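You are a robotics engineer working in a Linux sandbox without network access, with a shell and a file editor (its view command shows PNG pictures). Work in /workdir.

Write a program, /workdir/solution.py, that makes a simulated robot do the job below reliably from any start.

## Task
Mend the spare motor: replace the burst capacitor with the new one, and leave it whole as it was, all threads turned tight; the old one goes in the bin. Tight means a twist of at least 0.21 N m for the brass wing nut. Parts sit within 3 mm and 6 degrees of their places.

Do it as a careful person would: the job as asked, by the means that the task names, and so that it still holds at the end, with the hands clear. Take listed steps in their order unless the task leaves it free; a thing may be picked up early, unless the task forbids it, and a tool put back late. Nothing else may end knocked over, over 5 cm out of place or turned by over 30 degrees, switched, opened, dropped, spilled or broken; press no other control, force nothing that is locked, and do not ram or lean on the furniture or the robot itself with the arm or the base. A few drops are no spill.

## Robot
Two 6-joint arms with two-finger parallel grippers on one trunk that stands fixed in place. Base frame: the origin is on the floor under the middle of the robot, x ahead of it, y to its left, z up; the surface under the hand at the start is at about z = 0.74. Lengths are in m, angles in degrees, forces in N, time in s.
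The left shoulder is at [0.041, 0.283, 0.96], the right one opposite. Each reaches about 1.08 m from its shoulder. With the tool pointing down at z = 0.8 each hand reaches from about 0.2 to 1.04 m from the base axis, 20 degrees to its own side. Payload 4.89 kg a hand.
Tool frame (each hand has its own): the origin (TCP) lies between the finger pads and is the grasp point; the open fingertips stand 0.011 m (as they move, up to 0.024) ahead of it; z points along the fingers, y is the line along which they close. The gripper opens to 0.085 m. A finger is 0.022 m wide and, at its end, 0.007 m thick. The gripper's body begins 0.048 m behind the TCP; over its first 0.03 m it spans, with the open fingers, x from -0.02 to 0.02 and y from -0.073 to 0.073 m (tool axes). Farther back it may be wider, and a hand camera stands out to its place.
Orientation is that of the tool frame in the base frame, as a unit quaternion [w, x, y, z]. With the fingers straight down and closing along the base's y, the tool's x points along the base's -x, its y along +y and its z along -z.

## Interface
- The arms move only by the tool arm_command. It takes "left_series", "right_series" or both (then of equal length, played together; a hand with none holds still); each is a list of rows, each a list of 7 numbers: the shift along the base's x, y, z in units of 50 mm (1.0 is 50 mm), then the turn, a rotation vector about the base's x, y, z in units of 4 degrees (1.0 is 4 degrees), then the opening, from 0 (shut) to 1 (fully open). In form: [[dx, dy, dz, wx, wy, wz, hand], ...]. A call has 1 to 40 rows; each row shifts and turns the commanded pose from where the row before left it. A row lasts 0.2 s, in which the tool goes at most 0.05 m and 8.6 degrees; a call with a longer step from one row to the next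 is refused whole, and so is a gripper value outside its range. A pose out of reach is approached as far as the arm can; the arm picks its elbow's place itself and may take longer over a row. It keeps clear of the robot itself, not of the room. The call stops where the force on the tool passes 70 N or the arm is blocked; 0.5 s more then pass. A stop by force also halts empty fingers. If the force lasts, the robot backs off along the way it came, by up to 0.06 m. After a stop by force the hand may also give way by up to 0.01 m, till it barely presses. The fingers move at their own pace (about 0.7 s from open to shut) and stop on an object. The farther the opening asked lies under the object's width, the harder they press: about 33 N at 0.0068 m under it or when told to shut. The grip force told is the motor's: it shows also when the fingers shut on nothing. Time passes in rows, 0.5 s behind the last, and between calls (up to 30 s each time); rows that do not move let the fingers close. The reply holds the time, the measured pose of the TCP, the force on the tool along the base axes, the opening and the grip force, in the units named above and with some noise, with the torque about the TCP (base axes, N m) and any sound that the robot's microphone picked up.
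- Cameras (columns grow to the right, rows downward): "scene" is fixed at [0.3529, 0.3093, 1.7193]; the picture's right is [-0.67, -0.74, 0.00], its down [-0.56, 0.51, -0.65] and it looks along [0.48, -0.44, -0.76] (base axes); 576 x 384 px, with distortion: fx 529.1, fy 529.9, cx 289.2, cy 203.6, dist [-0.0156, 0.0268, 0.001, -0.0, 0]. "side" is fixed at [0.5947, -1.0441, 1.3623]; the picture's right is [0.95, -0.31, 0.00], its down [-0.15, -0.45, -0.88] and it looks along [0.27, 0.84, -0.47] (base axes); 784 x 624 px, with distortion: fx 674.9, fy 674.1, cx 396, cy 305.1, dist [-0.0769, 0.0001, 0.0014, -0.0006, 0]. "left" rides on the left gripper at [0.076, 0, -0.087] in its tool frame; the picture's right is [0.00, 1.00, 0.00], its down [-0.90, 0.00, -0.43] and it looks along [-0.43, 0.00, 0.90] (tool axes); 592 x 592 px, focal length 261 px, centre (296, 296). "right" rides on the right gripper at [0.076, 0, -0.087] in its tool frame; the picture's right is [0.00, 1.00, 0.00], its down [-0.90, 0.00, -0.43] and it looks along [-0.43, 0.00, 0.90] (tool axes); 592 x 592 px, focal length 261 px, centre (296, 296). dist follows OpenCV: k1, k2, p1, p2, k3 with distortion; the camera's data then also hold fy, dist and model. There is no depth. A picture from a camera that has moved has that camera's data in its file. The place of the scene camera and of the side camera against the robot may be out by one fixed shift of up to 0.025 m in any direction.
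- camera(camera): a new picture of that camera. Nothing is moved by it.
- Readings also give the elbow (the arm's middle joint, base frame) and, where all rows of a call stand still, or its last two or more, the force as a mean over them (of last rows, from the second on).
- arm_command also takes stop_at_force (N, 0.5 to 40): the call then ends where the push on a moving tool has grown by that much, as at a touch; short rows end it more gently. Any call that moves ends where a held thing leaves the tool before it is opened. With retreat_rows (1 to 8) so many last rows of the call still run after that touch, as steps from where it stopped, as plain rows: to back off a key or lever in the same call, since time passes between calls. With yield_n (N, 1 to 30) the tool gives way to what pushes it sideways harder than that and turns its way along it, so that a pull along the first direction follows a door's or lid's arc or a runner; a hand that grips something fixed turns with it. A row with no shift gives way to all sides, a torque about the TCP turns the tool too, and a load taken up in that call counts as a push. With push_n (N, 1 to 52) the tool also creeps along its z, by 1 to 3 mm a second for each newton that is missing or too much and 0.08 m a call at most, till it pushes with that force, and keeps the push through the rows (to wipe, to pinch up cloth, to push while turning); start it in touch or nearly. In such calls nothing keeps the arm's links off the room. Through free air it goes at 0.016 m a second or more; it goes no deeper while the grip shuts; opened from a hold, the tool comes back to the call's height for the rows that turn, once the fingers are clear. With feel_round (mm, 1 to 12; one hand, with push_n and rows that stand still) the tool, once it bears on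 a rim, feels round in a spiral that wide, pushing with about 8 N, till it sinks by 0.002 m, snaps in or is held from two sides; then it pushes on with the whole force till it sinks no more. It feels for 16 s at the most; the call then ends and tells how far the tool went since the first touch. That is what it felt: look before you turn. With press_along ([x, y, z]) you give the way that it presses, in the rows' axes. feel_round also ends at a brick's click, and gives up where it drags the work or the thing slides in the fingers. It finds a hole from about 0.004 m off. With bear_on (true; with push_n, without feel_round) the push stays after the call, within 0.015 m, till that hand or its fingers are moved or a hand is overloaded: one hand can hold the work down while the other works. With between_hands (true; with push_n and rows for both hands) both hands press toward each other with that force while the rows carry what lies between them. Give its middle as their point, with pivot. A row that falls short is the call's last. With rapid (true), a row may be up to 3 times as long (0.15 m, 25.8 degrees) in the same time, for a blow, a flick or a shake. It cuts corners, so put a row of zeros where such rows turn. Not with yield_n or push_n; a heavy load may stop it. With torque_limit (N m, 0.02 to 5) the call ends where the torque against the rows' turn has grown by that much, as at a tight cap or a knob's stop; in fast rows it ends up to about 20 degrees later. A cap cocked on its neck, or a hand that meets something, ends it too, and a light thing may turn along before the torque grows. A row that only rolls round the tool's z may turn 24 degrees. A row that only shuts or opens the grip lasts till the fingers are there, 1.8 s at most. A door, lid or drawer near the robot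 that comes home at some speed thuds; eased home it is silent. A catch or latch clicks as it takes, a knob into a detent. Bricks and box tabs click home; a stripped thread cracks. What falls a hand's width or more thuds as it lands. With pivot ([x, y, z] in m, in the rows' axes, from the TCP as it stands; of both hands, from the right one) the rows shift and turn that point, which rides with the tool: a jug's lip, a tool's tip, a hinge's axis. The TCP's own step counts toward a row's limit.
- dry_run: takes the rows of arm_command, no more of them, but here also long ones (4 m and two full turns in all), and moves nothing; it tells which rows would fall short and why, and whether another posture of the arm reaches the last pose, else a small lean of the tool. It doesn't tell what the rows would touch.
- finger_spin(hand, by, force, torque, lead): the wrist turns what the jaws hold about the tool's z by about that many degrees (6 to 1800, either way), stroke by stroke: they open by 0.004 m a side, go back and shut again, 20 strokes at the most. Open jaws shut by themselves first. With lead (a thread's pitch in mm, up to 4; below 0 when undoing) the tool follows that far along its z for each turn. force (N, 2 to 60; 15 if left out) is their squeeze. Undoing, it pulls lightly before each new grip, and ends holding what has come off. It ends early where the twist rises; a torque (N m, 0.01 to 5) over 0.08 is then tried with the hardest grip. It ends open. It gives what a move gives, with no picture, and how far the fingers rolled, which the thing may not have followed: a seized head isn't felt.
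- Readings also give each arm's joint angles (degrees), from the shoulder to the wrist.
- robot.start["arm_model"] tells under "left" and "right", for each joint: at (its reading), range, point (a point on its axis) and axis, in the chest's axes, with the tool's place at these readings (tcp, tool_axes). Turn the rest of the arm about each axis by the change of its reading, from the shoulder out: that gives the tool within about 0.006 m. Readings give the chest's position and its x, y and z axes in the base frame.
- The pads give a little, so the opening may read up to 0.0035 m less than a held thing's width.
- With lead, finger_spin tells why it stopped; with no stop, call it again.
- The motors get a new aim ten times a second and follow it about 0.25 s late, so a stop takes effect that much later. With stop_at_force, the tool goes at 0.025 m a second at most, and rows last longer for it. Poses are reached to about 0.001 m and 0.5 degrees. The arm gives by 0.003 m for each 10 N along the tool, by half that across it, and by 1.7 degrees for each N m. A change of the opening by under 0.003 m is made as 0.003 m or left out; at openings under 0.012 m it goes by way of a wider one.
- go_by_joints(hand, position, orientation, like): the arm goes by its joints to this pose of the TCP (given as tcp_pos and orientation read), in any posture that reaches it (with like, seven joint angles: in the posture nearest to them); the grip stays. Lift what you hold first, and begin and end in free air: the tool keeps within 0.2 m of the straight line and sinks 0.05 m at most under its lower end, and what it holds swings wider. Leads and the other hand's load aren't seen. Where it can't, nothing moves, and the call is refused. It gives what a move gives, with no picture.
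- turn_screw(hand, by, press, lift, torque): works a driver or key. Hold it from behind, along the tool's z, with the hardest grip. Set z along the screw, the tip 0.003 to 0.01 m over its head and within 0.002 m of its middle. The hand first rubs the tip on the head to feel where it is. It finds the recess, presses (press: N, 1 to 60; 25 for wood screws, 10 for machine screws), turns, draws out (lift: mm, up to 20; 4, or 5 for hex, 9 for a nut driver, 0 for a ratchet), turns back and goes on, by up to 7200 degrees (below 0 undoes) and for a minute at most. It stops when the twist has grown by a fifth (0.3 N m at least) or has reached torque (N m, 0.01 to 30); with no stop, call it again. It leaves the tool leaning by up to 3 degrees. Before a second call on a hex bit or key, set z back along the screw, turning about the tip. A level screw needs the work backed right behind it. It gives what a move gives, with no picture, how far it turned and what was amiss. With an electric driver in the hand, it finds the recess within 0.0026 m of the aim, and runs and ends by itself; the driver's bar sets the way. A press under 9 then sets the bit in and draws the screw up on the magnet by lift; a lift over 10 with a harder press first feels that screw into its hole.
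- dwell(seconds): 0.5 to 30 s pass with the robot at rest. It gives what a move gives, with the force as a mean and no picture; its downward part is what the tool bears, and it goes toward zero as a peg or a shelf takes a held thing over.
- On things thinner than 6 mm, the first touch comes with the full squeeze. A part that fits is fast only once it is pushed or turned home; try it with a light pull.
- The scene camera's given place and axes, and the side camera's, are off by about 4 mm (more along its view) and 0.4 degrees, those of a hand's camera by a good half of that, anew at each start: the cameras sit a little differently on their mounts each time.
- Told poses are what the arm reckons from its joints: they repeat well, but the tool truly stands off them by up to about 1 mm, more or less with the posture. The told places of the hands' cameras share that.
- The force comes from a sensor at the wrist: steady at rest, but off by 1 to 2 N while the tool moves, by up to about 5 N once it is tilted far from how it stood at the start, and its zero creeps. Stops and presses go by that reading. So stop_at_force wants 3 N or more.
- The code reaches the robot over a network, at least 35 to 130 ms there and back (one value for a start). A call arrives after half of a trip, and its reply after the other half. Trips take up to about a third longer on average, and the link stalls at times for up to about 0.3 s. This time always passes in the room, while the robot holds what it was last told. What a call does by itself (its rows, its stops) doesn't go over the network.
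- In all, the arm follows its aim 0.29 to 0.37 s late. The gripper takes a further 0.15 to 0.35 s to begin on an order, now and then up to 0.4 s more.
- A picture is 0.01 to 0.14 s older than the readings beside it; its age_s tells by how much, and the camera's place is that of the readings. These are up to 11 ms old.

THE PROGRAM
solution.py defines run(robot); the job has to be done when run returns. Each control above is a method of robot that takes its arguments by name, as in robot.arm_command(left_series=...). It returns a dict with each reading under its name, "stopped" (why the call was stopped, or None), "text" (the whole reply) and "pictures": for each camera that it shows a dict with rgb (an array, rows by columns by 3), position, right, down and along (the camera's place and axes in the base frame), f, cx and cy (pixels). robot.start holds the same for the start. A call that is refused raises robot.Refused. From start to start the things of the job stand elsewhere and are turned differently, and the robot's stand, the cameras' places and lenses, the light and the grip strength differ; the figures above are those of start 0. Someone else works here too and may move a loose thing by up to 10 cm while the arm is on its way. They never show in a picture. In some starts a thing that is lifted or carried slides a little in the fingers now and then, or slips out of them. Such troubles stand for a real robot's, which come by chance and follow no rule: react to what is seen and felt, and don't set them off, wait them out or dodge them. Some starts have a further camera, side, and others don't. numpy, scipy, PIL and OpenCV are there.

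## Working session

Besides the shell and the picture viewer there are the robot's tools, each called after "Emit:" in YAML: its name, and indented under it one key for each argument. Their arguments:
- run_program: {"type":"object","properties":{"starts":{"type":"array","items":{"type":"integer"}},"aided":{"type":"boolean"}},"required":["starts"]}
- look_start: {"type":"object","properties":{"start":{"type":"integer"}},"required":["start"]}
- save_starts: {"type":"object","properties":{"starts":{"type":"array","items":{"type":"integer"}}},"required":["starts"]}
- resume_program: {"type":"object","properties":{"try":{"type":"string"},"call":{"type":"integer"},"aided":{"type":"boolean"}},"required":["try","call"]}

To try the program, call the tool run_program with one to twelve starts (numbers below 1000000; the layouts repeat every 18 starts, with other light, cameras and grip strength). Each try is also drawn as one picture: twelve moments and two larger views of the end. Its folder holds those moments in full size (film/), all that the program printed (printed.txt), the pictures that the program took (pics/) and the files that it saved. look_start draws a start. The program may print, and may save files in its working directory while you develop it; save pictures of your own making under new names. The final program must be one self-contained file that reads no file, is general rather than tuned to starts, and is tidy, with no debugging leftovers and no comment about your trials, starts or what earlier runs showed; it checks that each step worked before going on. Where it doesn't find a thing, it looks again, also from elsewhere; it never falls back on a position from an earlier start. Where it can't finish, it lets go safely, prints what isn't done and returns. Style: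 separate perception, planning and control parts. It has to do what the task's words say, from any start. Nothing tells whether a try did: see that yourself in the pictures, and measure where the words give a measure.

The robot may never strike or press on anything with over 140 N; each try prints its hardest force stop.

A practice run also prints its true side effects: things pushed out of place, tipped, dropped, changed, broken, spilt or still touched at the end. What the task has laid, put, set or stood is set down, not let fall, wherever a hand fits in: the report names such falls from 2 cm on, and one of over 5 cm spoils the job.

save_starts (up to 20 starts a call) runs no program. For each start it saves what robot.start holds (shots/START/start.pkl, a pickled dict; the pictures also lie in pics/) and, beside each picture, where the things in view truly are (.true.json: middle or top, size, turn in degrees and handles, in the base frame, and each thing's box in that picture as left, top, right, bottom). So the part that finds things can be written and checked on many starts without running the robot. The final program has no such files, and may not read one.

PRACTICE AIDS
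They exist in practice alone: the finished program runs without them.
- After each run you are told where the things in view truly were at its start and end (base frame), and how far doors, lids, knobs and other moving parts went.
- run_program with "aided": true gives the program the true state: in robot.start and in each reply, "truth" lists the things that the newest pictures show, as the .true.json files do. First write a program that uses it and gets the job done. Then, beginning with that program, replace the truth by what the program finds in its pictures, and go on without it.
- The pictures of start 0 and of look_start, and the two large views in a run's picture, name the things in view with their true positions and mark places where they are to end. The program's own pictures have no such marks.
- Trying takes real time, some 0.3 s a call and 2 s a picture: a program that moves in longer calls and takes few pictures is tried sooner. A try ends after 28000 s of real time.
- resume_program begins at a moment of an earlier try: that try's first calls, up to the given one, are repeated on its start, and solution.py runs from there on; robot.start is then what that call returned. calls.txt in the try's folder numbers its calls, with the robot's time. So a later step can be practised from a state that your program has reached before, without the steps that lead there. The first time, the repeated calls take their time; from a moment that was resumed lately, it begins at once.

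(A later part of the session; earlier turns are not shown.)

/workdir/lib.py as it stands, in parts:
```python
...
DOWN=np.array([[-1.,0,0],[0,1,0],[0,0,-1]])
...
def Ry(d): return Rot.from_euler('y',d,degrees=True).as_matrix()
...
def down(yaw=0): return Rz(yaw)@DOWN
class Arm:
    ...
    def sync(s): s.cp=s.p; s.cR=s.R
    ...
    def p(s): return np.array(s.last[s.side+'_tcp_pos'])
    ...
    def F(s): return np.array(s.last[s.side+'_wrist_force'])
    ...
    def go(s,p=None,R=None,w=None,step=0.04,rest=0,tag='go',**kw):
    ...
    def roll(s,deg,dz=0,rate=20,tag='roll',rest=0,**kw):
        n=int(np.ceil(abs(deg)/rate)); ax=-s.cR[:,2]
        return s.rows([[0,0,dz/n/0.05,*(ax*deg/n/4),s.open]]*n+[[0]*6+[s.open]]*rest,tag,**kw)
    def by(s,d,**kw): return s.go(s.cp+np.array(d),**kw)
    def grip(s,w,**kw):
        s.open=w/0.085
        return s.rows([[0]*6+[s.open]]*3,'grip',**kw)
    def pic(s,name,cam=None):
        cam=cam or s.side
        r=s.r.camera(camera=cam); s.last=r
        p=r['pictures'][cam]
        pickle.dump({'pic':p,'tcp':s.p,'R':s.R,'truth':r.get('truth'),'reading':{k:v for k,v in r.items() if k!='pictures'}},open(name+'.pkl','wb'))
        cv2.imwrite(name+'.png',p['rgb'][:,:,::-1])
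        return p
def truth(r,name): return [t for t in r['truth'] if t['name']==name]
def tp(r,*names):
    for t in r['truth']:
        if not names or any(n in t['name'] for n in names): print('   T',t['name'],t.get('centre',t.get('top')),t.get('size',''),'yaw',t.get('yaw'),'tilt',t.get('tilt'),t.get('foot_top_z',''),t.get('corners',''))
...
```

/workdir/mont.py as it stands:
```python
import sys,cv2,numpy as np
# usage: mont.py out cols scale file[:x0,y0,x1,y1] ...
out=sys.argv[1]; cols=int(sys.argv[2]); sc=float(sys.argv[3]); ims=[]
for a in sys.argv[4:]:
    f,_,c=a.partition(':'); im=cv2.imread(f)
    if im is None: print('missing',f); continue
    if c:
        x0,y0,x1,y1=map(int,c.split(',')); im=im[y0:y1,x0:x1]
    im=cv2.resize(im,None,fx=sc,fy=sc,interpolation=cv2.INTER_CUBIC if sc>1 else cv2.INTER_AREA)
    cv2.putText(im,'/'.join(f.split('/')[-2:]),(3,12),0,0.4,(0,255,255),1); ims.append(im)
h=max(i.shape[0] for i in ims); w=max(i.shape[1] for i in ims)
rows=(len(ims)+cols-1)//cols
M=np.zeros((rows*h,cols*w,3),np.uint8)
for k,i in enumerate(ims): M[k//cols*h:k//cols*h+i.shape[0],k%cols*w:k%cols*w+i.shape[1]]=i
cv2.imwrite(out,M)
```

```bash
cd /workdir; cat runs/004*/printed.txt; cd runs/004*; python3 ../../mont.py ../../v/a.png 3 2 n{0,1,2}.png:160,220,440,480
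```

```text
go       t=3 p=[ 754.8 -105.6  959.8] yaw=-90.1 tilt=[ 0.1 -0.1] F=[ 0.7 -0.8  0.3] M=[ 0.1   0.08 -0.01] w=40.0 g=0.1 
go       t=5 p=[ 754.6 -106.1  917.6] yaw=-90.0 tilt=[0. 0.] F=[ 0.2 -0.6  0.2] M=[ 0.08  0.02 -0.01] w=40.0 g=0.0 
grip     t=7 p=[ 755.2 -106.1  917.9] yaw=-90.0 tilt=[0.2 0. ] F=[ 2.8 -0.2 -0.1] M=[ 0.06 -0.09  0.  ] w=12.8 g=32.9 
roll     t=8 p=[ 755.1 -106.1  917.9] yaw=-85.4 tilt=[0.3 0. ] F=[-0.4 -0.6  0.5] M=[ 0.06 -0.02 -0.06] w=12.8 g=32.1 
roll     t=10 p=[ 755.  -106.1  917.9] yaw=-80.3 tilt=[0.2 0. ] F=[-0.5 -0.3  0.2] M=[ 0.03 -0.1  -0.02] w=12.8 g=32.3 
roll     t=11 p=[ 754.9 -106.1  917.9] yaw=-75.3 tilt=[0.3 0. ] F=[-0.2 -0.1  0.1] M=[-0.01  0.01 -0.01] w=12.8 g=32.9 
roll     t=12 p=[ 754.9 -106.2  917.9] yaw=-70.0 tilt=[0.3 0.1] F=[-0.1  0.2  0.1] M=[-0.03  0.02 -0.01] w=12.8 g=32.8 
roll     t=13 p=[ 754.8 -106.2  917.9] yaw=-64.8 tilt=[ 0.3 -0. ] F=[-0.3 -0.4  0.3] M=[ 0.03 -0.01 -0.02] w=12.8 g=32.8 
roll     t=14 p=[ 754.7 -106.2  918. ] yaw=-60.2 tilt=[0.2 0. ] F=[-0.2 -0.1  0.2] M=[-0.02  0.01 -0.01] w=12.8 g=32.9 
roll     t=17 p=[ 755.5 -108.1  918.3] yaw=90.1 tilt=[ 0.1 -0.1] F=[ 2.1 -5.   0. ] M=[-0.1   0.03 -0.03] w=12.8 g=32.6 
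pull     t=18 p=[ 755.4 -108.1  918.3] yaw=90.1 tilt=[ 0.1 -0.1] F=[ 3.2 -4.3 -3.9] M=[-0.08 -0.02 -0.02] w=12.8 g=32.9 
0 -3.9 [([0.755, -0.106, 0.9], 90.0, 0)]
grip     t=26 p=[ 755.2 -106.1  918.8] yaw=-90.2 tilt=[ 0.3 -0. ] F=[ 2.  -0.6  0.5] M=[ 0.08 -0.04 -0.01] w=12.8 g=32.9 
roll     t=28 p=[ 755.4 -107.7  919.1] yaw=90.2 tilt=[ 0.2 -0.3] F=[ 2.  -5.   0.2] M=[-0.1  -0.04 -0.03] w=12.8 g=33.2 
pull     t=30 p=[ 755.4 -107.7  919.1] yaw=90.2 tilt=[ 0.2 -0.3] F=[ 3.  -4.4 -3.6] M=[-0.1  -0.05 -0.03] w=12.8 g=32.8 
1 -3.8000000000000003 [([0.755, -0.106, 0.901], -90.0, 0)]
grip     t=37 p=[ 755.3 -105.9  919.3] yaw=-90.2 tilt=[ 0.2 -0.2] F=[ 2.6 -0.1  0.5] M=[ 0.04 -0.03 -0.01] w=12.8 g=32.6 
roll     t=40 p=[ 755.3 -108.1  919.9] yaw=90.2 tilt=[ 0.  -0.2] F=[ 2.1 -4.7  0. ] M=[-0.14  0.06 -0.03] w=12.8 g=33.3 
pull     t=41 p=[ 755.3 -108.   919.9] yaw=90.2 tilt=[ 0.  -0.2] F=[ 2.7 -4.2 -3.7] M=[-0.11 -0.02 -0.03] w=12.8 g=32.3 
2 -3.7 [([0.755, -0.106, 0.901], 90.0, 0)]
grip     t=48 p=[ 755.4 -105.6  920.7] yaw=-90.2 tilt=[ 0.1 -0.1] F=[2.7 0.  0.2] M=[ 0.04 -0.06  0.  ] w=12.8 g=32.9 
roll     t=51 p=[ 755.5 -108.1  921.3] yaw=90.3 tilt=[-0.2 -0.5] F=[-1.  -7.1  0.1] M=[-0.02 -0.03 -0.03] w=12.8 g=32.9 
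pull     t=52 p=[ 755.4 -108.1  921.3] yaw=90.3 tilt=[-0.1 -0.4] F=[ 2.1 -4.4 -4.3] M=[-0.08 -0.03 -0.04] w=12.8 g=32.9 
3 -4.3999999999999995 [([0.755, -0.106, 0.902], -89.0, 0)]
grip     t=60 p=[ 755.4 -105.8  921.4] yaw=-89.8 tilt=[ 0.2 -0.2] F=[ 2.5 -0.2 -0.3] M=[ 0.08 -0.1   0.  ] w=12.8 g=33.0 
roll     t=62 p=[ 755.5 -108.4  921.9] yaw=90.1 tilt=[-0.2 -0.2] F=[-1.5 -6.9  0.4] M=[-0.21 -0.06 -0.03] w=12.8 g=33.2 
pull     t=64 p=[ 755.5 -108.4  921.9] yaw=90.1 tilt=[-0.2 -0.2] F=[-1.1 -6.5 -3.6] M=[-0.22 -0.11 -0.02] w=12.8 g=32.6 
4 -4.0 [([0.755, -0.106, 0.902], 91.0, 0)]
grip     t=71 p=[ 755.4 -106.1  922.4] yaw=-90.2 tilt=[ 0.2 -0.1] F=[ 1.9 -0.2  0. ] M=[ 0.02 -0.05 -0.01] w=12.8 g=33.3 
roll     t=74 p=[ 755.4 -107.7  922.6] yaw=90.2 tilt=[-0.2 -0.3] F=[ 1.8 -5.2 -0.4] M=[-0.08 -0.12 -0.05] w=12.8 g=32.9 
pull     t=75 p=[ 755.5 -107.7  922.6] yaw=90.2 tilt=[-0.2 -0.3] F=[ 2.1 -5.  -4. ] M=[-0.07 -0.18 -0.04] w=12.8 g=32.3 
5 -3.6 [([0.755, -0.106, 0.903], -89.0, 0)]
grip     t=82 p=[ 755.3 -106.1  923.1] yaw=-90.2 tilt=[ 0.3 -0. ] F=[ 2.3 -0.5  0. ] M=[ 0.07 -0.03 -0.01] w=12.8 g=33.0 
roll     t=85 p=[ 755.3 -107.8  923.9] yaw=90.1 tilt=[ 0.2 -0.1] F=[ 2.9 -4.6 -0.3] M=[-0.13  0.04 -0.03] w=12.8 g=32.6 
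pull     t=86 p=[ 755.3 -107.8  923.9] yaw=90.2 tilt=[ 0.2 -0.1] F=[ 3.2 -4.5 -4. ] M=[-0.11 -0.01 -0.04] w=12.8 g=33.1 
6 -3.7 [([0.755, -0.106, 0.903], 92.0, 0)]
grip     t=94 p=[ 755.4 -105.9  923.9] yaw=-90.2 tilt=[ 0.3 -0. ] F=[ 1.8 -0.1  0.3] M=[ 0.03 -0.09  0.  ] w=12.8 g=33.1 
roll     t=96 p=[ 755.2 -108.   924.6] yaw=90.2 tilt=[ 0.  -0.3] F=[ 1.4 -5.1  0.1] M=[ 0.04 -0.09 -0.05] w=12.8 g=32.9 
pull     t=98 p=[ 755.2 -108.   924.6] yaw=90.2 tilt=[ 0.  -0.3] F=[ 2.1 -5.  -4. ] M=[-0.01 -0.09 -0.04] w=12.8 g=33.2 
7 -4.1 [([0.755, -0.106, 0.904], -88.0, 0)]
grip     t=105 p=[ 755.3 -106.   925.1] yaw=-90.2 tilt=[ 0.4 -0.1] F=[ 2.7  0.  -0.1] M=[ 0.03 -0.04 -0.02] w=12.8 g=33.0 
roll     t=108 p=[ 755.4 -107.8  925.6] yaw=90.2 tilt=[ 0.1 -0.4] F=[ 2.1 -4.7  0.3] M=[-0.02  0.01 -0.03] w=12.8 g=32.7 
pull     t=109 p=[ 755.4 -107.7  925.6] yaw=90.2 tilt=[ 0.1 -0.4] F=[ 2.9 -4.7 -3.6] M=[-0.05 -0.02 -0.04] w=12.8 g=32.9 
8 -3.9 [([0.755, -0.106, 0.904], 93.0, 0)]
grip     t=116 p=[ 755.3 -105.8  926.3] yaw=-90.2 tilt=[ 0.2 -0.2] F=[ 1.9 -0.1  0.8] M=[ 0.01 -0.08  0.03] w=12.8 g=32.6 
roll     t=119 p=[ 755.3 -106.9  929.9] yaw=90.4 tilt=[ 0.1 -0.1] F=[-0.8 -4.4  6.2] M=[ 0.05  0.   -0.04] w=3.2 g=28.7 
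pull     t=120 p=[ 755.3 -106.9  929.9] yaw=90.4 tilt=[-0.1 -0.1] F=[ 0.2 -4.2  2.2] M=[ 0.05  0.01 -0.04] w=3.2 g=28.8 
9 -4.0 [([0.755, -0.106, 0.905], -90.0, 0)]
grip     t=127 p=[ 755.2 -105.8  929.2] yaw=-90.2 tilt=[0.4 0.1] F=[ 0.  -0.5  4.5] M=[ 0.08 -0.04 -0.02] w=3.2 g=29.0 
roll     t=130 p=[ 755.2 -108.2  929.7] yaw=89.6 tilt=[ 0.2 -0.4] F=[ 0.5 -7.9  4.8] M=[-0.01 -0.01 -0.03] w=3.2 g=28.6 
pull     t=132 p=[ 755.3 -108.2  929.8] yaw=89.6 tilt=[ 0.2 -0.5] F=[ 0.8 -6.8  0.8] M=[ 0.    0.   -0.03] w=3.2 g=28.8 
10 -4.0 [([0.755, -0.106, 0.905], 90.0, 0)]
grip     t=139 p=[ 755.1 -105.8  930. ] yaw=-90.3 tilt=[ 0.2 -0.2] F=[ 1.3 -0.8  4. ] M=[0.09 0.03 0.  ] w=3.2 g=28.2 
roll     t=142 p=[ 755.4 -107.9  930.3] yaw=89.6 tilt=[ 0.1 -0.2] F=[-0.5 -7.   4.4] M=[ 0.01 -0.1  -0.02] w=3.2 g=28.2 
pull     t=143 p=[ 755.3 -107.9  930.3] yaw=89.7 tilt=[ 0.2 -0.3] F=[ 2.1 -3.8 -0.2] M=[ 0.   -0.11 -0.01] w=3.2 g=28.8 
11 -4.6000000000000005 [([0.755, -0.106, 0.906], -90.0, 0)]
grip     t=151 p=[ 755.2 -105.8  930.5] yaw=-90.0 tilt=[ 0.2 -0.2] F=[0.3 0.  3.6] M=[0.   0.02 0.  ] w=3.2 g=28.2 
roll     t=153 p=[ 755.3 -107.6  930.3] yaw=89.8 tilt=[ 0.2 -0.2] F=[ 2.2 -4.7  2. ] M=[-0.03  0.01  0.01] w=3.2 g=28.1 
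pull     t=155 p=[ 755.4 -107.6  930.8] yaw=89.9 tilt=[-0.  -0.2] F=[ 1.5 -3.1 -0.7] M=[-0.05  0.04  0.02] w=3.2 g=27.9 
12 -2.7 [([0.755, -0.106, 0.906], 90.0, 0)]
grip     t=162 p=[ 755.  -105.8  930.1] yaw=-89.9 tilt=[0.3 0. ] F=[-0.1 -0.8  0.3] M=[0.1 0.  0. ] w=3.2 g=28.1 
roll     t=165 p=[ 755.  -107.8  930.1] yaw=90.4 tilt=[ 0.  -0.3] F=[ 1.9 -4.4 -0.2] M=[-0.09 -0.08 -0.01] w=3.2 g=28.4 
pull     t=166 p=[ 755.3 -107.8  931.6] yaw=90.4 tilt=[ 0.  -0.3] F=[ 2.7 -4.1 -0.4] M=[-0.15 -0.07  0.  ] w=3.2 g=29.0 
13 -0.2 [([0.755, -0.106, 0.907], -90.0, 0)]
Traceback (most recent call last):
  File "solution.py", line 91, in run
    a.pic('n0')
    ~~~~~^^^^^^
  File "solution.py", line 60, in pic
    pickle.dump({'pic':p,'tcp':s.p,'R':s.R,'truth':r.get('truth'),'reading':{k:v for k,v in r.items() if k!='pictures'}},open(name+'.pkl','wb'))
                               ^^^
  File "solution.py", line 17, in p
    def p(s): return np.array(s.last[s.side+'_tcp_pos'])
                              ~~~~~~^^^^^^^^^^^^^^^^^^^
KeyError: 'right_tcp_pos'
missing n0.png
missing n1.png
missing n2.png[ WARN:0@0.007] global loadsave.cpp:275 findDecoder imread_('n0.png'): can't open/read file: check file path/integrity
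[ WARN:0@0.008] global loadsave.cpp:275 findDecoder imread_('n1.png'): can't open/read file: check file path/integrity
[ WARN:0@0.008] global loadsave.cpp:275 findDecoder imread_('n2.png'): can't open/read file: check file path/integrity
Traceback (most recent call last):
  File "/workdir/runs/004_start4/../../mont.py", line 11, in <module>
    h=max(i.shape[0] for i in ims); w=max(i.shape[1] for i in ims)
ValueError: max() iterable argument is empty
```

View /workdir/v/a.png

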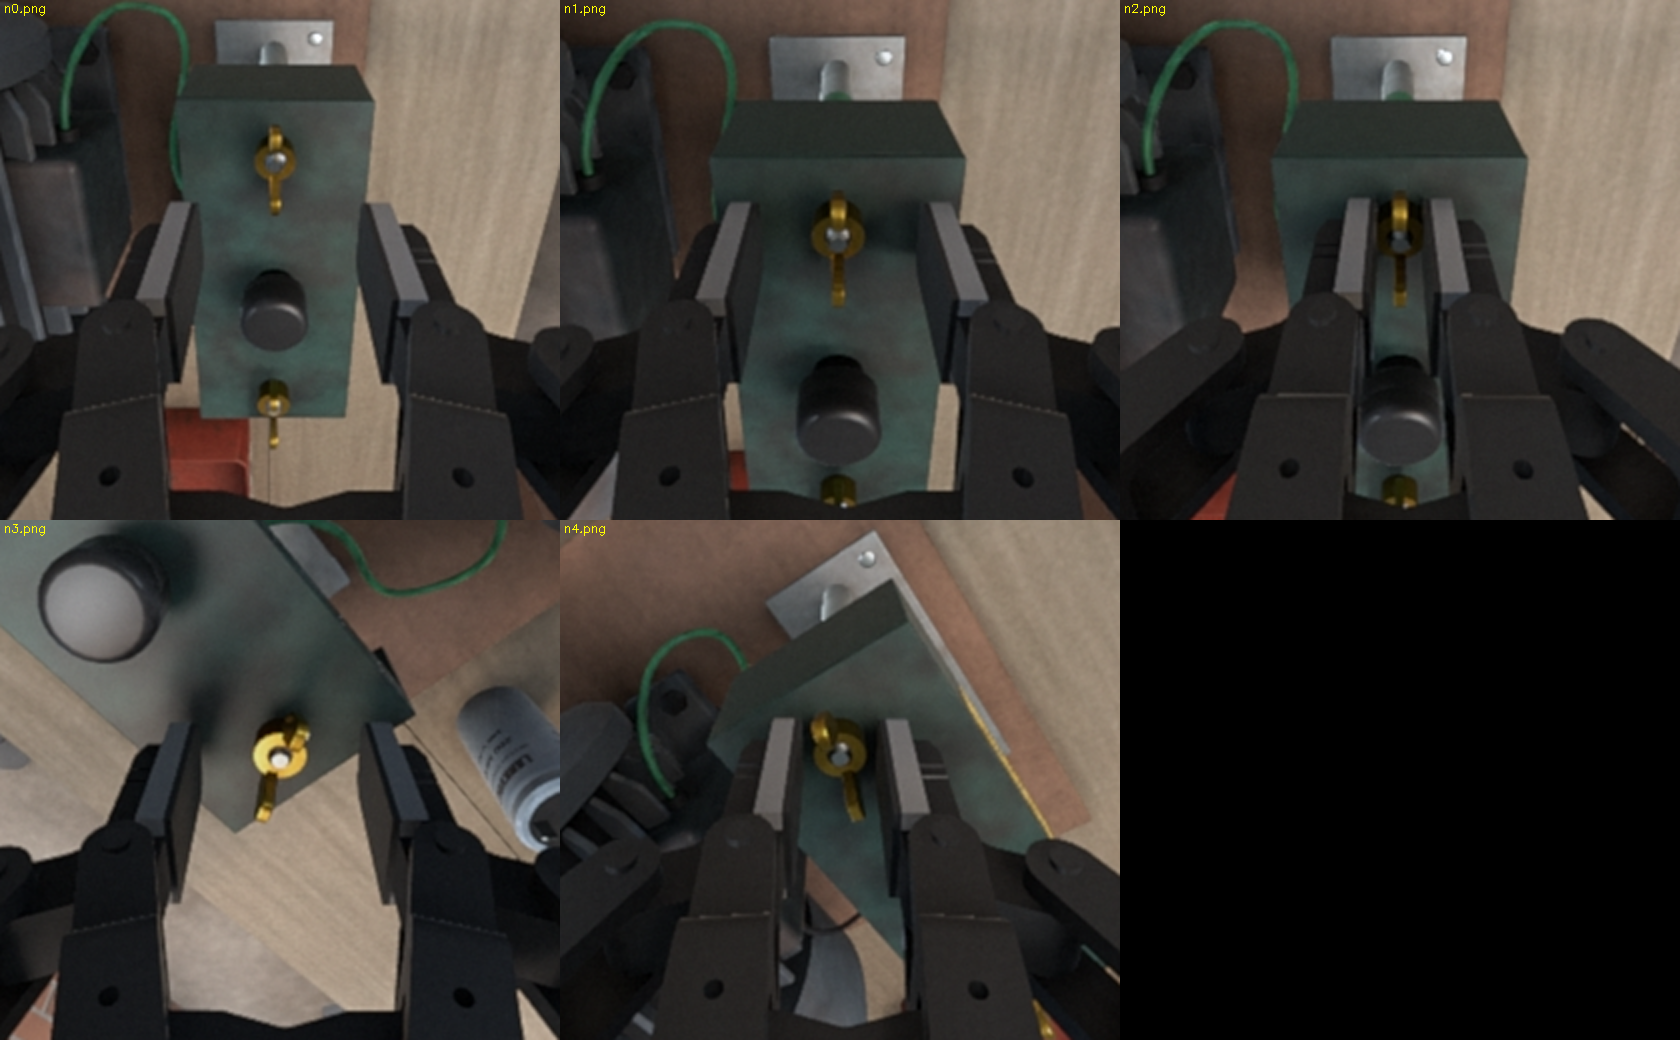

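```bash
cd /workdir; sed -i "s/r=s.r.camera(camera=cam); s.last=r/r=s.r.camera(camera=cam); s.tr=r/" lib.py; cat > e4.py <<'E'
def unnut(a,n,park):
    n=np.array(n[:2])
    a.go([n[0],n[1],0.96],w=0.04); a.go(R=down(0)); a.go(R=down(-90))
    a.quiet=True
    for k in range(24):
        a.sync(); a.go([n[0],n[1],0.918+0.0005*k],down(-90),step=0.01,rest=1)
        a.grip(0.0); p0=a.p
        a.roll(180,dz=0.0005,rest=2); p1=a.p; f1=a.F
        if k<2: n=(p0+p1)[:2]/2
        if k>=10:
            a.by([0,0,0.003],rest=2,tag='pull')
        print(k,np.round(p0*1000,1),np.round(p1*1000,1),f1,round((a.p[2]-p1[2])*1000,1),a.F[2],a.w,[ (t['centre'][2],t['yaw'],t['tilt']) for t in truth(a.last,'brass wing nut') if abs(t['centre'][1]-n[1])<0.01])
        if a.p[2]-p1[2]>0.002: break
        if k>=10: a.by([0,0,-0.003])
        a.grip(0.04)
        a.roll(-180)
    a.quiet=False
    a.by([0,0,0.03],step=0.005); a.pic('n%d'%(n[1]*1000)); tp(a.tr,'nut')
    a.go([park[0],park[1],0.96],down(0))
    a.go([park[0],park[1],0.78]); a.by([0,0,-0.03],stop_at_force=3,step=0.003)
    a.grip(0.04); a.by([0,0,0.05]); a.pic('p%d'%(n[1]*1000)); tp(a.tr,'nut')
    a.by([0,0,0.15])
def run(robot):
    a=Arm(robot,'right')
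    H=np.array(truth(robot.start,'green terminal hood')[0]['centre'])
    unnut(a,H+[0,-0.056,0],[0.62,-0.2])
    unnut(a,H+[0,0.056,0],[0.62,-0.13])
    a.go([H[0],H[1],0.96],down(0),w=0.05)
    a.go([H[0],H[1],0.920],step=0.01); a.pic('h0')
    a.grip(0); a.pic('h1')
    a.by([0,0,0.02],step=0.005); tp(a.last,'hood')
    a.by([0,0,0.05],step=0.01); a.pic('h2'); a.pic('s0','side')
    a.go([0.65,-0.38,0.99]); a.go([0.65,-0.38,0.83]); a.by([0,0,-0.03],stop_at_force=4,step=0.003)
    a.grip(0.05); a.by([0,0,0.05]); a.pic('h3'); a.by([0,0,0.12])
    a.go([H[0],H[1],0.97],down(0),w=0.085); a.pic('c0');tp(a.tr)
    a.go([H[0],H[1],0.92],down(0),w=0.085); a.pic('c1')
    a.go([H[0],H[1],0.93],down(90),w=0.085); a.pic('c2')
    a.go(R=down(0));a.go([H[0],H[1],0.93],down(-90),w=0.085); a.pic('c3')
    a.go([H[0]-0.08,H[1],0.93],down(0))
    a.go([H[0]-0.05,H[1],0.86],Ry(-35)@DOWN); a.pic('c4')
    a.go([H[0]-0.08,H[1],0.96],down(0))
    a.pic('s1','side');tp(a.tr)
E
cat lib.py e4.py > solution.py
```

```text
(no output)
```

Emit:
run_program:
  starts: [4]
  aided: true

```text
start 4: the program ran to its end; ended at 333 s after 183 calls; force stops 0; side effects: none; picture: runs/005_start4/film.png
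truly, at the start (base frame, m): new capacitor middle [0.8, -0.256, 0.789], turned -29.0 degrees; green terminal hood middle [0.755, -0.05, 0.881], turned -90.0 degrees; brass wing nut middle [0.755, 0.006, 0.9], turned -90.0 degrees; brass wing nut middle [0.755, -0.106, 0.9], turned -90.0 degrees; burst capacitor middle [0.753, -0.05, 0.813], turned -90.0 degrees; scrap tray top [0.838, 0.278, 0.744], turned -89.0 degrees; green motor lead middle [0.81, -0.105, 0.829]; black motor lead middle [0.81, 0.004, 0.829]
truly, at the end (base frame, m): new capacitor middle [0.8, -0.256, 0.789], turned -29.0 degrees; green terminal hood middle [0.65, -0.38, 0.773], turned -90.0 degrees; black push-on terminal middle [0.755, -0.038, 0.866], turned -90.0 degrees; green push-on terminal middle [0.755, -0.062, 0.866], turned -90.0 degrees; brass wing nut middle [0.619, -0.129, 0.749], turned -179.0 degrees; brass wing nut middle [0.619, -0.2, 0.749], turned -21.0 degrees; burst capacitor middle [0.753, -0.05, 0.813], turned -90.0 degrees; scrap tray top [0.838, 0.278, 0.744], turned -89.0 degrees; black motor lead middle [0.81, 0.004, 0.829]; green motor lead middle [0.81, -0.105, 0.829]; bin middle [0.838, 0.278, 0.765], turned -89.0 degrees
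0.813] [0.045, 0.049, 0.098] yaw -90.0 tilt 0 [0.764, 0.862] 
   T scrap tray [0.838, 0.278, 0.744] [0.144, 0.124] yaw -89.0 tilt None  
   T black motor lead [0.81, 0.004, 0.829]  yaw None tilt None  [[0.764, -0.038, 0.86], [0.845, -0.01, 0.84], [0.829, 0.037, 0.808], [0.764, -0.038, 0.86]]
   T green motor lead [0.81, -0.105, 0.829]  yaw None tilt None  [[0.829, -0.137, 0.808], [0.845, -0.09, 0.84], [0.764, -0.062, 0.86], [0.764, -0.062, 0.86]]
   T bin [0.838, 0.278, 0.765] [0.15, 0.13, 0.05] yaw -89.0 tilt 0 [0.74, 0.79] 
go       t=317 p=[754.8 -50.3 920.3] yaw=-0.0 tilt=[0.  0.1] F=[ 0.  -0.6  0.6] M=[ 0.1  -0.01  0.01] w=85.3 g=0.0 
go       t=320 p=[754.8 -50.1 929.9] yaw=90.1 tilt=[-0.2 -0.2] F=[ 0.6 -0.5 -0.2] M=[0.08 0.07 0.  ] w=85.3 g=0.1 
go       t=323 p=[754.5 -50.  929.8] yaw=0.2 tilt=[0.1 0.1] F=[ 0.6 -0.6  0.5] M=[0.08 0.07 0.  ] w=85.3 g=0.1 
go       t=326 p=[754.9 -50.3 930. ] yaw=-89.8 tilt=[ 0.2 -0.1] F=[ 0.1 -0.3  0.1] M=[0.06 0.01 0.  ] w=85.3 g=0.1 
go       t=329 p=[674.3 -50.1 929.7] yaw=0.2 tilt=[-0.1  0.2] F=[ 0.7 -0.1 -0.2] M=[0.02 0.08 0.  ] w=85.3 g=0.1 
go       t=331 p=[704.2 -50.8 860.3] yaw=0.3 tilt=[32.6  0.1] F=[-1.4 -0.7  1.7] M=[ 0.02 -0.07  0.06] w=85.3 g=0.0 
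go       t=333 p=[673.9 -50.5 960. ] yaw=0.2 tilt=[0.2 0.1] F=[ 0.1 -0.5  0.1] M=[ 0.06  0.01 -0.01] w=85.3 g=0.0 
   T new capacitor [0.8, -0.256, 0.789] [0.045, 0.049, 0.098] yaw -29.0 tilt 0 [0.74, 0.838] 
   T green terminal hood [0.65, -0.38, 0.773] [0.148, 0.064, 0.066] yaw -90.0 tilt 0 [0.74, 0.806] 
   T black push-on terminal [0.755, -0.038, 0.866] [0.012, 0.01, 0.026] yaw -90.0 tilt 0 [0.853, 0.879] 
   T green push-on terminal [0.755, -0.062, 0.866] [0.012, 0.01, 0.026] yaw -90.0 tilt 0 [0.853, 0.879] 
   T brass wing nut [0.619, -0.129, 0.749] [0.03, 0.013, 0.018] yaw -179.0 tilt 0 [0.74, 0.758] 
   T brass wing nut [0.619, -0.2, 0.749] [0.03, 0.013, 0.018] yaw -21.0 tilt 0 [0.74, 0.758] 
   T burst capacitor [0.753, -0.05, 0.813] [0.045, 0.049, 0.098] yaw -90.0 tilt 0 [0.764, 0.862] 
   T scrap tray [0.838, 0.278, 0.744] [0.144, 0.124] yaw -89.0 tilt None  
   T black motor lead [0.81, 0.004, 0.829]  yaw None tilt None  [[0.764, -0.038, 0.86], [0.845, -0.01, 0.84], [0.829, 0.037, 0.808], [0.764, -0.038, 0.86]]
   T green motor lead [0.81, -0.105, 0.829]  yaw None tilt None  [[0.829, -0.137, 0.808], [0.845, -0.09, 0.84], [0.764, -0.062, 0.86], [0.764, -0.062, 0.86]]
   T bin [0.838, 0.278, 0.765] [0.15, 0.13, 0.05] yaw -89.0 tilt 0 [0.74, 0.79]
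```

```bash
cd /workdir; cat runs/005*/printed.txt; cd runs/005*; ls *.png; python3 ../../mont.py ../../v/a.png 3 2 c{0,1,2,3,4}.png:150,180,440,480 h{0,1,2}.png:150,180,440,480 n-*.png:150,180,440,480
```

```text
go       t=3 p=[ 755.2 -107.2  959.8] yaw=-0.0 tilt=[ 0.  -0.3] F=[ 0.  -0.1  0. ] M=[ 0.01 -0.01  0.  ] w=40.0 g=0.0 
go       t=5 p=[ 755.3 -105.5  959.9] yaw=-0.0 tilt=[ 0.  -0.5] F=[-0.3 -0.3 -0.3] M=[ 0.04 -0.06  0.  ] w=40.0 g=0.0 
go       t=8 p=[ 755.3 -106.   959.8] yaw=-90.2 tilt=[ 0.2 -0.1] F=[ 0.2 -0.4 -0.1] M=[0.07 0.01 0.  ] w=40.0 g=0.0 
0 [ 755.5 -106.   918. ] [ 755.4 -107.4  918.3] [ 0.3 -2.9  0.7] 0.0 0.7 0.012 [(0.9, 70.0, 0)]
1 [ 755.5 -106.9  917.8] [ 755.5 -107.   918.3] [-2.6 -2.6  0.8] 0.0 0.8 0.012 [(0.901, -110.0, 0)]
2 [ 755.3 -107.   918.7] [ 755.2 -107.1  919.2] [-0.2 -0.2 -1.8] 0.0 -1.8 0.012 [(0.901, 69.0, 0)]
3 [ 755.3 -106.3  919.4] [ 755.4 -107.7  919.6] [ 2.8 -2.2 -0.1] 0.0 -0.1 0.012 [(0.902, -110.0, 0)]
4 [ 755.4 -106.8  920.6] [ 755.5 -107.2  921.1] [-3.3 -2.2  0.6] 0.0 0.6 0.012 [(0.902, 70.0, 0)]
5 [ 755.5 -106.9  920.6] [ 755.4 -107.2  921.1] [ 0.3 -0.7 -0.5] 0.0 -0.5 0.012 [(0.903, -111.0, 0)]
6 [ 755.6 -107.2  921.2] [ 755.7 -107.1  921.7] [ 0.  -0.8  0.2] 0.0 0.2 0.012 [(0.903, 69.0, 0)]
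7 [ 755.5 -107.   921. ] [ 755.5 -107.   921.6] [ 0.   0.  -0.3] 0.0 -0.3 0.012 [(0.904, -111.0, 0)]
8 [ 755.3 -107.   922.7] [ 755.3 -106.9  923.2] [ 0.  -0.8 -0.1] 0.0 -0.1 0.012 [(0.904, 69.0, 0)]
9 [ 755.2 -106.9  922.4] [ 755.3 -107.1  922.9] [ 0.  -0.5 -0.1] 0.0 -0.1 0.012 [(0.905, -110.0, 0)]
10 [ 755.2 -106.8  923.1] [ 755.4 -107.   923.5] [ 0.6 -0.4 -0.1] 0.0 -8.2 0.012 [(0.905, 70.0, 0)]
11 [ 755.3 -106.9  923.8] [ 755.4 -107.1  924.3] [ 0.1 -1.   0.3] 0.0 -7.9 0.012 [(0.906, -111.0, 0)]
12 [ 755.6 -107.   923.3] [ 755.5 -106.6  924.9] [0.4 0.4 0.3] 2.3 0.1 0.012 [(0.91, 69.0, 0)]
go       t=144 p=[ 755.1 -106.7  957.4] yaw=90.2 tilt=[-0.1 -0.2] F=[-0.2 -0.1 -0.1] M=[ 0.01 -0.05 -0.01] w=12.0 g=32.9 
   T brass wing nut [0.755, 0.006, 0.9] [0.03, 0.013, 0.018] yaw -90.0 tilt 0 [0.891, 0.909] 
   T brass wing nut [0.755, -0.106, 0.94] [0.03, 0.013, 0.018] yaw 69.0 tilt 0 [0.931, 0.949] 
go       t=147 p=[ 619.6 -200.4  959.9] yaw=0.2 tilt=[-0.1 -0.1] F=[ 0.1 -0.4  0.3] M=[0.06 0.01 0.  ] w=12.0 g=32.7 
go       t=149 p=[ 619.2 -199.7  780. ] yaw=0.5 tilt=[ 0.  -0.1] F=[0.  0.1 0.5] M=[-0.01 -0.02  0.01] w=12.0 g=32.9 
go       t=151 p=[ 619.5 -200.5  766.4] yaw=0.5 tilt=[-0.1 -0.1] F=[ 0.2 -0.1  1.5] M=[0.05 0.03 0.01] w=12.0 g=32.9 stopped in row 7 (right hand): the force on the tool changed by as much as was asked; the commanded pose now lies on the row's line, as far along as the tool got
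grip     t=152 p=[ 619.4 -200.5  766.4] yaw=0.5 tilt=[-0.1 -0.1] F=[ 0.1 -0.3  0.6] M=[0.04 0.01 0.  ] w=40.4 g=0.1 
go       t=153 p=[ 619.5 -200.2  815.9] yaw=0.5 tilt=[-0.1 -0.1] F=[ 0.1 -0.4 -0.5] M=[ 0.04  0.   -0.01] w=40.4 g=0.1 
   T brass wing nut [0.755, 0.006, 0.9] [0.03, 0.013, 0.018] yaw -90.0 tilt 0 [0.891, 0.909] 
   T brass wing nut [0.619, -0.2, 0.749] [0.03, 0.013, 0.018] yaw -21.0 tilt 0 [0.74, 0.758] 
go       t=155 p=[ 619.1 -200.5  966.3] yaw=0.5 tilt=[-0.1 -0.1] F=[ 0.4 -0.1 -0.4] M=[0.01 0.04 0.  ] w=40.4 g=0.0 
go       t=157 p=[755.3   6.9 959.8] yaw=0.5 tilt=[-0.2 -0.2] F=[-0.2  0.1 -0.4] M=[-0.02 -0.06  0.  ] w=40.4 g=0.0 
go       t=158 p=[755.2   6.7 960.1] yaw=-0.1 tilt=[-0.1 -0.1] F=[ 0.  -0.4  0.1] M=[ 0.06 -0.01  0.01] w=40.4 g=0.0 
go       t=161 p=[755.7   6.4 960.1] yaw=-90.3 tilt=[0.  0.2] F=[ 0.1 -0.3  0.3] M=[0.04 0.   0.  ] w=40.4 g=0.0 
0 [755.5   5.5 917.9] [755.5   4.4 918.4] [-0.4 -4.3  0.1] 0.0 0.1 0.0128 [(0.9, 90.0, 0)]
1 [755.8   4.9 919.5] [755.7   4.9 920. ] [-0.1 -0.4  0.1] 0.0 0.1 0.0128 [(0.901, -90.0, 0)]
2 [755.4   4.  918.9] [755.5   5.9 919.4] [0.3 3.5 0. ] 0.0 0.0 0.0128 [(0.901, 90.0, 0)]
3 [755.7   4.2 919.2] [755.7   5.5 919.9] [-2.6  1.3  0. ] 0.0 0.0 0.0128 [(0.902, -90.0, 0)]
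4 [755.4   4.8 921.1] [755.4   5.3 921.6] [-2.6  0.6  0.5] 0.0 0.5 0.0128 [(0.902, 91.0, 0)]
5 [755.9   4.9 920.4] [755.5   5.1 921. ] [-0.2 -0.6  0.8] 0.0 0.8 0.0128 [(0.903, -89.0, 0)]
6 [755.5   4.3 920.7] [755.7   5.6 921.2] [1.  3.3 0.5] 0.0 0.5 0.0128 [(0.903, 91.0, 0)]
7 [755.6   5.7 921.7] [755.7   4.4 922.1] [-2.  -2.7  0.4] 0.0 0.4 0.0128 [(0.904, -89.0, 0)]
8 [755.4   5.  922. ] [755.2   4.9 922.5] [ 0.1 -0.5  0.1] 0.0 0.1 0.0128 [(0.904, 91.0, 0)]
9 [755.2   4.5 922.5] [755.5   5.3 923.1] [-1.9  1.5  0.5] 0.0 0.5 0.0128 [(0.905, -89.0, 0)]
10 [755.6   4.8 922.9] [755.4   5.3 923.4] [ 0.4 -0.1  0.7] 0.0 -7.5 0.0128 [(0.905, 91.0, 0)]
11 [755.7   4.2 924.1] [755.6   5.5 924.5] [-0.3  3.   0.5] 2.6 -0.6 0.0128 [(0.909, -89.0, 0)]
go       t=282 p=[755.7   5.  957.8] yaw=90.0 tilt=[-0.1 -0.1] F=[ 0.4 -0.2 -0.2] M=[ 0.02  0.05 -0.01] w=12.8 g=33.0 
   T brass wing nut [0.755, 0.005, 0.939] [0.03, 0.013, 0.018] yaw -89.0 tilt 0 [0.93, 0.948] 
   T brass wing nut [0.619, -0.2, 0.749] [0.03, 0.013, 0.018] yaw -21.0 tilt 0 [0.74, 0.758] 
go       t=285 p=[ 620.8 -129.6  960.1] yaw=-0.1 tilt=[-0.  -0.2] F=[ 0.7 -0.2  0.5] M=[0.03 0.09 0.  ] w=12.8 g=33.2 
go       t=287 p=[ 620.2 -129.4  779.8] yaw=-0.0 tilt=[ 0.  -0.2] F=[0.5 0.1 0.9] M=[0.   0.07 0.  ] w=12.8 g=33.2 
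go       t=289 p=[ 620.6 -129.4  767.3] yaw=-0.0 tilt=[ 0.  -0.2] F=[-0.1 -0.5  0.7] M=[0.09 0.03 0.01] w=12.8 g=32.8 stopped in row 7 (right hand): the force on the tool changed by as much as was asked; the commanded pose now lies on the row's line, as far along as the tool got
grip     t=290 p=[ 620.7 -129.4  767.4] yaw=-0.0 tilt=[ 0.  -0.2] F=[ 0.2 -0.8 -0.2] M=[0.12 0.04 0.  ] w=39.6 g=0.1 
go       t=291 p=[ 619.8 -129.8  817. ] yaw=-0.0 tilt=[ 0.  -0.1] F=[-0.3 -0.5 -0.1] M=[ 0.07 -0.04 -0.01] w=39.6 g=0.0 
   T brass wing nut [0.619, -0.129, 0.749] [0.03, 0.013, 0.018] yaw -179.0 tilt 0 [0.74, 0.758] 
   T brass wing nut [0.619, -0.2, 0.749] [0.03, 0.013, 0.018] yaw -21.0 tilt 0 [0.74, 0.758] 
go       t=293 p=[ 619.9 -129.7  967.5] yaw=-0.0 tilt=[ 0.  -0.1] F=[ 0.  -0.6 -0.4] M=[ 0.08  0.01 -0.01] w=39.6 g=0.1 
go       t=294 p=[754.3 -50.2 959. ] yaw=0.0 tilt=[-0.1  0.1] F=[ 0.9 -0.4  0.2] M=[ 0.06  0.12 -0.01] w=49.6 g=0.1 
go       t=296 p=[754.9 -50.4 920. ] yaw=-0.0 tilt=[0.  0.2] F=[ 0.1 -0.3  0.3] M=[0.04 0.01 0.01] w=49.6 g=0.2 
grip     t=298 p=[754.8 -50.4 920.1] yaw=-0.0 tilt=[0.  0.1] F=[-0.1  0.2  0.4] M=[0.09 0.01 0.02] w=24.0 g=33.0 
go       t=300 p=[754.5 -50.3 940.1] yaw=-0.0 tilt=[0.  0.1] F=[ 0.3 -0.3 -1.3] M=[ 0.03  0.02 -0.01] w=24.0 g=32.8 
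   T green terminal hood [0.755, -0.05, 0.901] [0.148, 0.064, 0.066] yaw -90.0 tilt 0 [0.868, 0.934] 
go       t=301 p=[754.5 -50.3 990.1] yaw=-0.0 tilt=[0.  0.2] F=[ 0.7 -0.7 -1.8] M=[ 0.1   0.09 -0.01] w=24.0 g=32.4 
go       t=305 p=[ 649.8 -380.8  989.7] yaw=0.0 tilt=[-0.1  0.1] F=[ 0.2 -0.5 -1.5] M=[0.07 0.02 0.  ] w=24.0 g=33.1 
go       t=307 p=[ 649.3 -380.3  830.3] yaw=0.0 tilt=[-0.1  0.1] F=[ 0.3 -0.5 -1.2] M=[0.07 0.03 0.  ] w=24.0 g=32.5 
go       t=309 p=[ 649.3 -380.5  811.8] yaw=-0.0 tilt=[0.  0.1] F=[ 0.5 -1.   0.3] M=[0.07 0.02 0.01] w=24.0 g=33.2 stopped in row 9 (right hand): the force on the tool changed by as much as was asked; the commanded pose now lies on the row's line, as far along as the tool got
grip     t=311 p=[ 649.3 -380.4  811.8] yaw=-0.0 tilt=[0.  0.1] F=[ 0.3 -0.9  0.3] M=[0.14 0.04 0.  ] w=50.4 g=0.0 
go       t=312 p=[ 649.  -381.5  861.6] yaw=-0.0 tilt=[0.  0.1] F=[ 0.1 -0.7 -0.2] M=[0.1  0.01 0.  ] w=50.8 g=0.0 
go       t=314 p=[ 648.7 -380.2  982.1] yaw=-0.0 tilt=[0.  0.1] F=[ 0.2 -0.5  0.7] M=[ 0.08  0.03 -0.01] w=50.8 g=0.1 
go       t=316 p=[754.5 -50.1 970. ] yaw=-0.0 tilt=[-0.1  0. ] F=[ 0.1 -0.7  0.1] M=[0.09 0.   0.  ] w=85.3 g=0.2 
   T new capacitor [0.8, -0.256, 0.789] [0.045, 0.049, 0.098] yaw -29.0 tilt 0 [0.74, 0.838] 
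   T green terminal hood [0.65, -0.38, 0.773] [0.148, 0.064, 0.066] yaw -90.0 tilt 0 [0.74, 0.806] 
   T black push-on terminal [0.755, -0.038, 0.866] [0.012, 0.01, 0.026] yaw -90.0 tilt 0 [0.853, 0.879] 
   T green push-on terminal [0.755, -0.062, 0.866] [0.012, 0.01, 0.026] yaw -90.0 tilt 0 [0.853, 0.879] 
   T brass wing nut [0.619, -0.129, 0.749] [0.03, 0.013, 0.018] yaw -179.0 tilt 0 [0.74, 0.758] 
   T brass wing nut [0.619, -0.2, 0.749] [0.03, 0.013, 0.018] yaw -21.0 tilt 0 [0.74, 0.758] 
   T burst capacitor [0.753, -0.05, 0.813] [0.045, 0.049, 0.098] yaw -90.0 tilt 0 [0.764, 0.862] 
   T scrap tray [0.838, 0.278, 0.744] [0.144, 0.124] yaw -89.0 tilt None  
   T black motor lead [0.81, 0.004, 0.829]  yaw None tilt None  [[0.764, -0.038, 0.86], [0.845, -0.01, 0.84], [0.829, 0.037, 0.808], [0.764, -0.038, 0.86]]
   T green motor lead [0.81, -0.105, 0.829]  yaw None tilt None  [[0.829, -0.137, 0.808], [0.845, -0.09, 0.84], [0.764, -0.062, 0.86], [0.764, -0.062, 0.86]]
   T bin [0.838, 0.278, 0.765] [0.15, 0.13, 0.05] yaw -89.0 tilt 0 [0.74, 0.79] 
go       t=317 p=[754.8 -50.3 920.3] yaw=-0.0 tilt=[0.  0.1] F=[ 0.  -0.6  0.6] M=[ 0.1  -0.01  0.01] w=85.3 g=0.0 
go       t=320 p=[754.8 -50.1 929.9] yaw=90.1 tilt=[-0.2 -0.2] F=[ 0.6 -0.5 -0.2] M=[0.08 0.07 0.  ] w=85.3 g=0.1 
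go       t=323 p=[754.5 -50.  929.8] yaw=0.2 tilt=[0.1 0.1] F=[ 0.6 -0.6  0.5] M=[0.08 0.07 0.  ] w=85.3 g=0.1 
go       t=326 p=[754.9 -50.3 930. ] yaw=-89.8 tilt=[ 0.2 -0.1] F=[ 0.1 -0.3  0.1] M=[0.06 0.01 0.  ] w=85.3 g=0.1 
go       t=329 p=[674.3 -50.1 929.7] yaw=0.2 tilt=[-0.1  0.2] F=[ 0.7 -0.1 -0.2] M=[0.02 0.08 0.  ] w=85.3 g=0.1 
go       t=331 p=[704.2 -50.8 860.3] yaw=0.3 tilt=[32.6  0.1] F=[-1.4 -0.7  1.7] M=[ 0.02 -0.07  0.06] w=85.3 g=0.0 
go       t=333 p=[673.9 -50.5 960. ] yaw=0.2 tilt=[0.2 0.1] F=[ 0.1 -0.5  0.1] M=[ 0.06  0.01 -0.01] w=85.3 g=0.0 
   T new capacitor [0.8, -0.256, 0.789] [0.045, 0.049, 0.098] yaw -29.0 tilt 0 [0.74, 0.838] 
   T green terminal hood [0.65, -0.38, 0.773] [0.148, 0.064, 0.066] yaw -90.0 tilt 0 [0.74, 0.806] 
   T black push-on terminal [0.755, -0.038, 0.866] [0.012, 0.01, 0.026] yaw -90.0 tilt 0 [0.853, 0.879] 
   T green push-on terminal [0.755, -0.062, 0.866] [0.012, 0.01, 0.026] yaw -90.0 tilt 0 [0.853, 0.879] 
   T brass wing nut [0.619, -0.129, 0.749] [0.03, 0.013, 0.018] yaw -179.0 tilt 0 [0.74, 0.758] 
   T brass wing nut [0.619, -0.2, 0.749] [0.03, 0.013, 0.018] yaw -21.0 tilt 0 [0.74, 0.758] 
   T burst capacitor [0.753, -0.05, 0.813] [0.045, 0.049, 0.098] yaw -90.0 tilt 0 [0.764, 0.862] 
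   T scrap tray [0.838, 0.278, 0.744] [0.144, 0.124] yaw -89.0 tilt None  
   T black motor lead [0.81, 0.004, 0.829]  yaw None tilt None  [[0.764, -0.038, 0.86], [0.845, -0.01, 0.84], [0.829, 0.037, 0.808], [0.764, -0.038, 0.86]]
   T green motor lead [0.81, -0.105, 0.829]  yaw None tilt None  [[0.829, -0.137, 0.808], [0.845, -0.09, 0.84], [0.764, -0.062, 0.86], [0.764, -0.062, 0.86]]
   T bin [0.838, 0.278, 0.765] [0.15, 0.13, 0.05] yaw -89.0 tilt 0 [0.74, 0.79] 
c0.png
c1.png
c2.png
c3.png
c4.png
film.png
h0.png
h1.png
h2.png
h3.png
n-106.png
n4.png
p-106.png
p4.png
s0.png
s1.png
missing n-*.png[ WARN:0@0.072] global loadsave.cpp:275 findDecoder imread_('n-*.png'): can't open/read file: check file path/integrity
```

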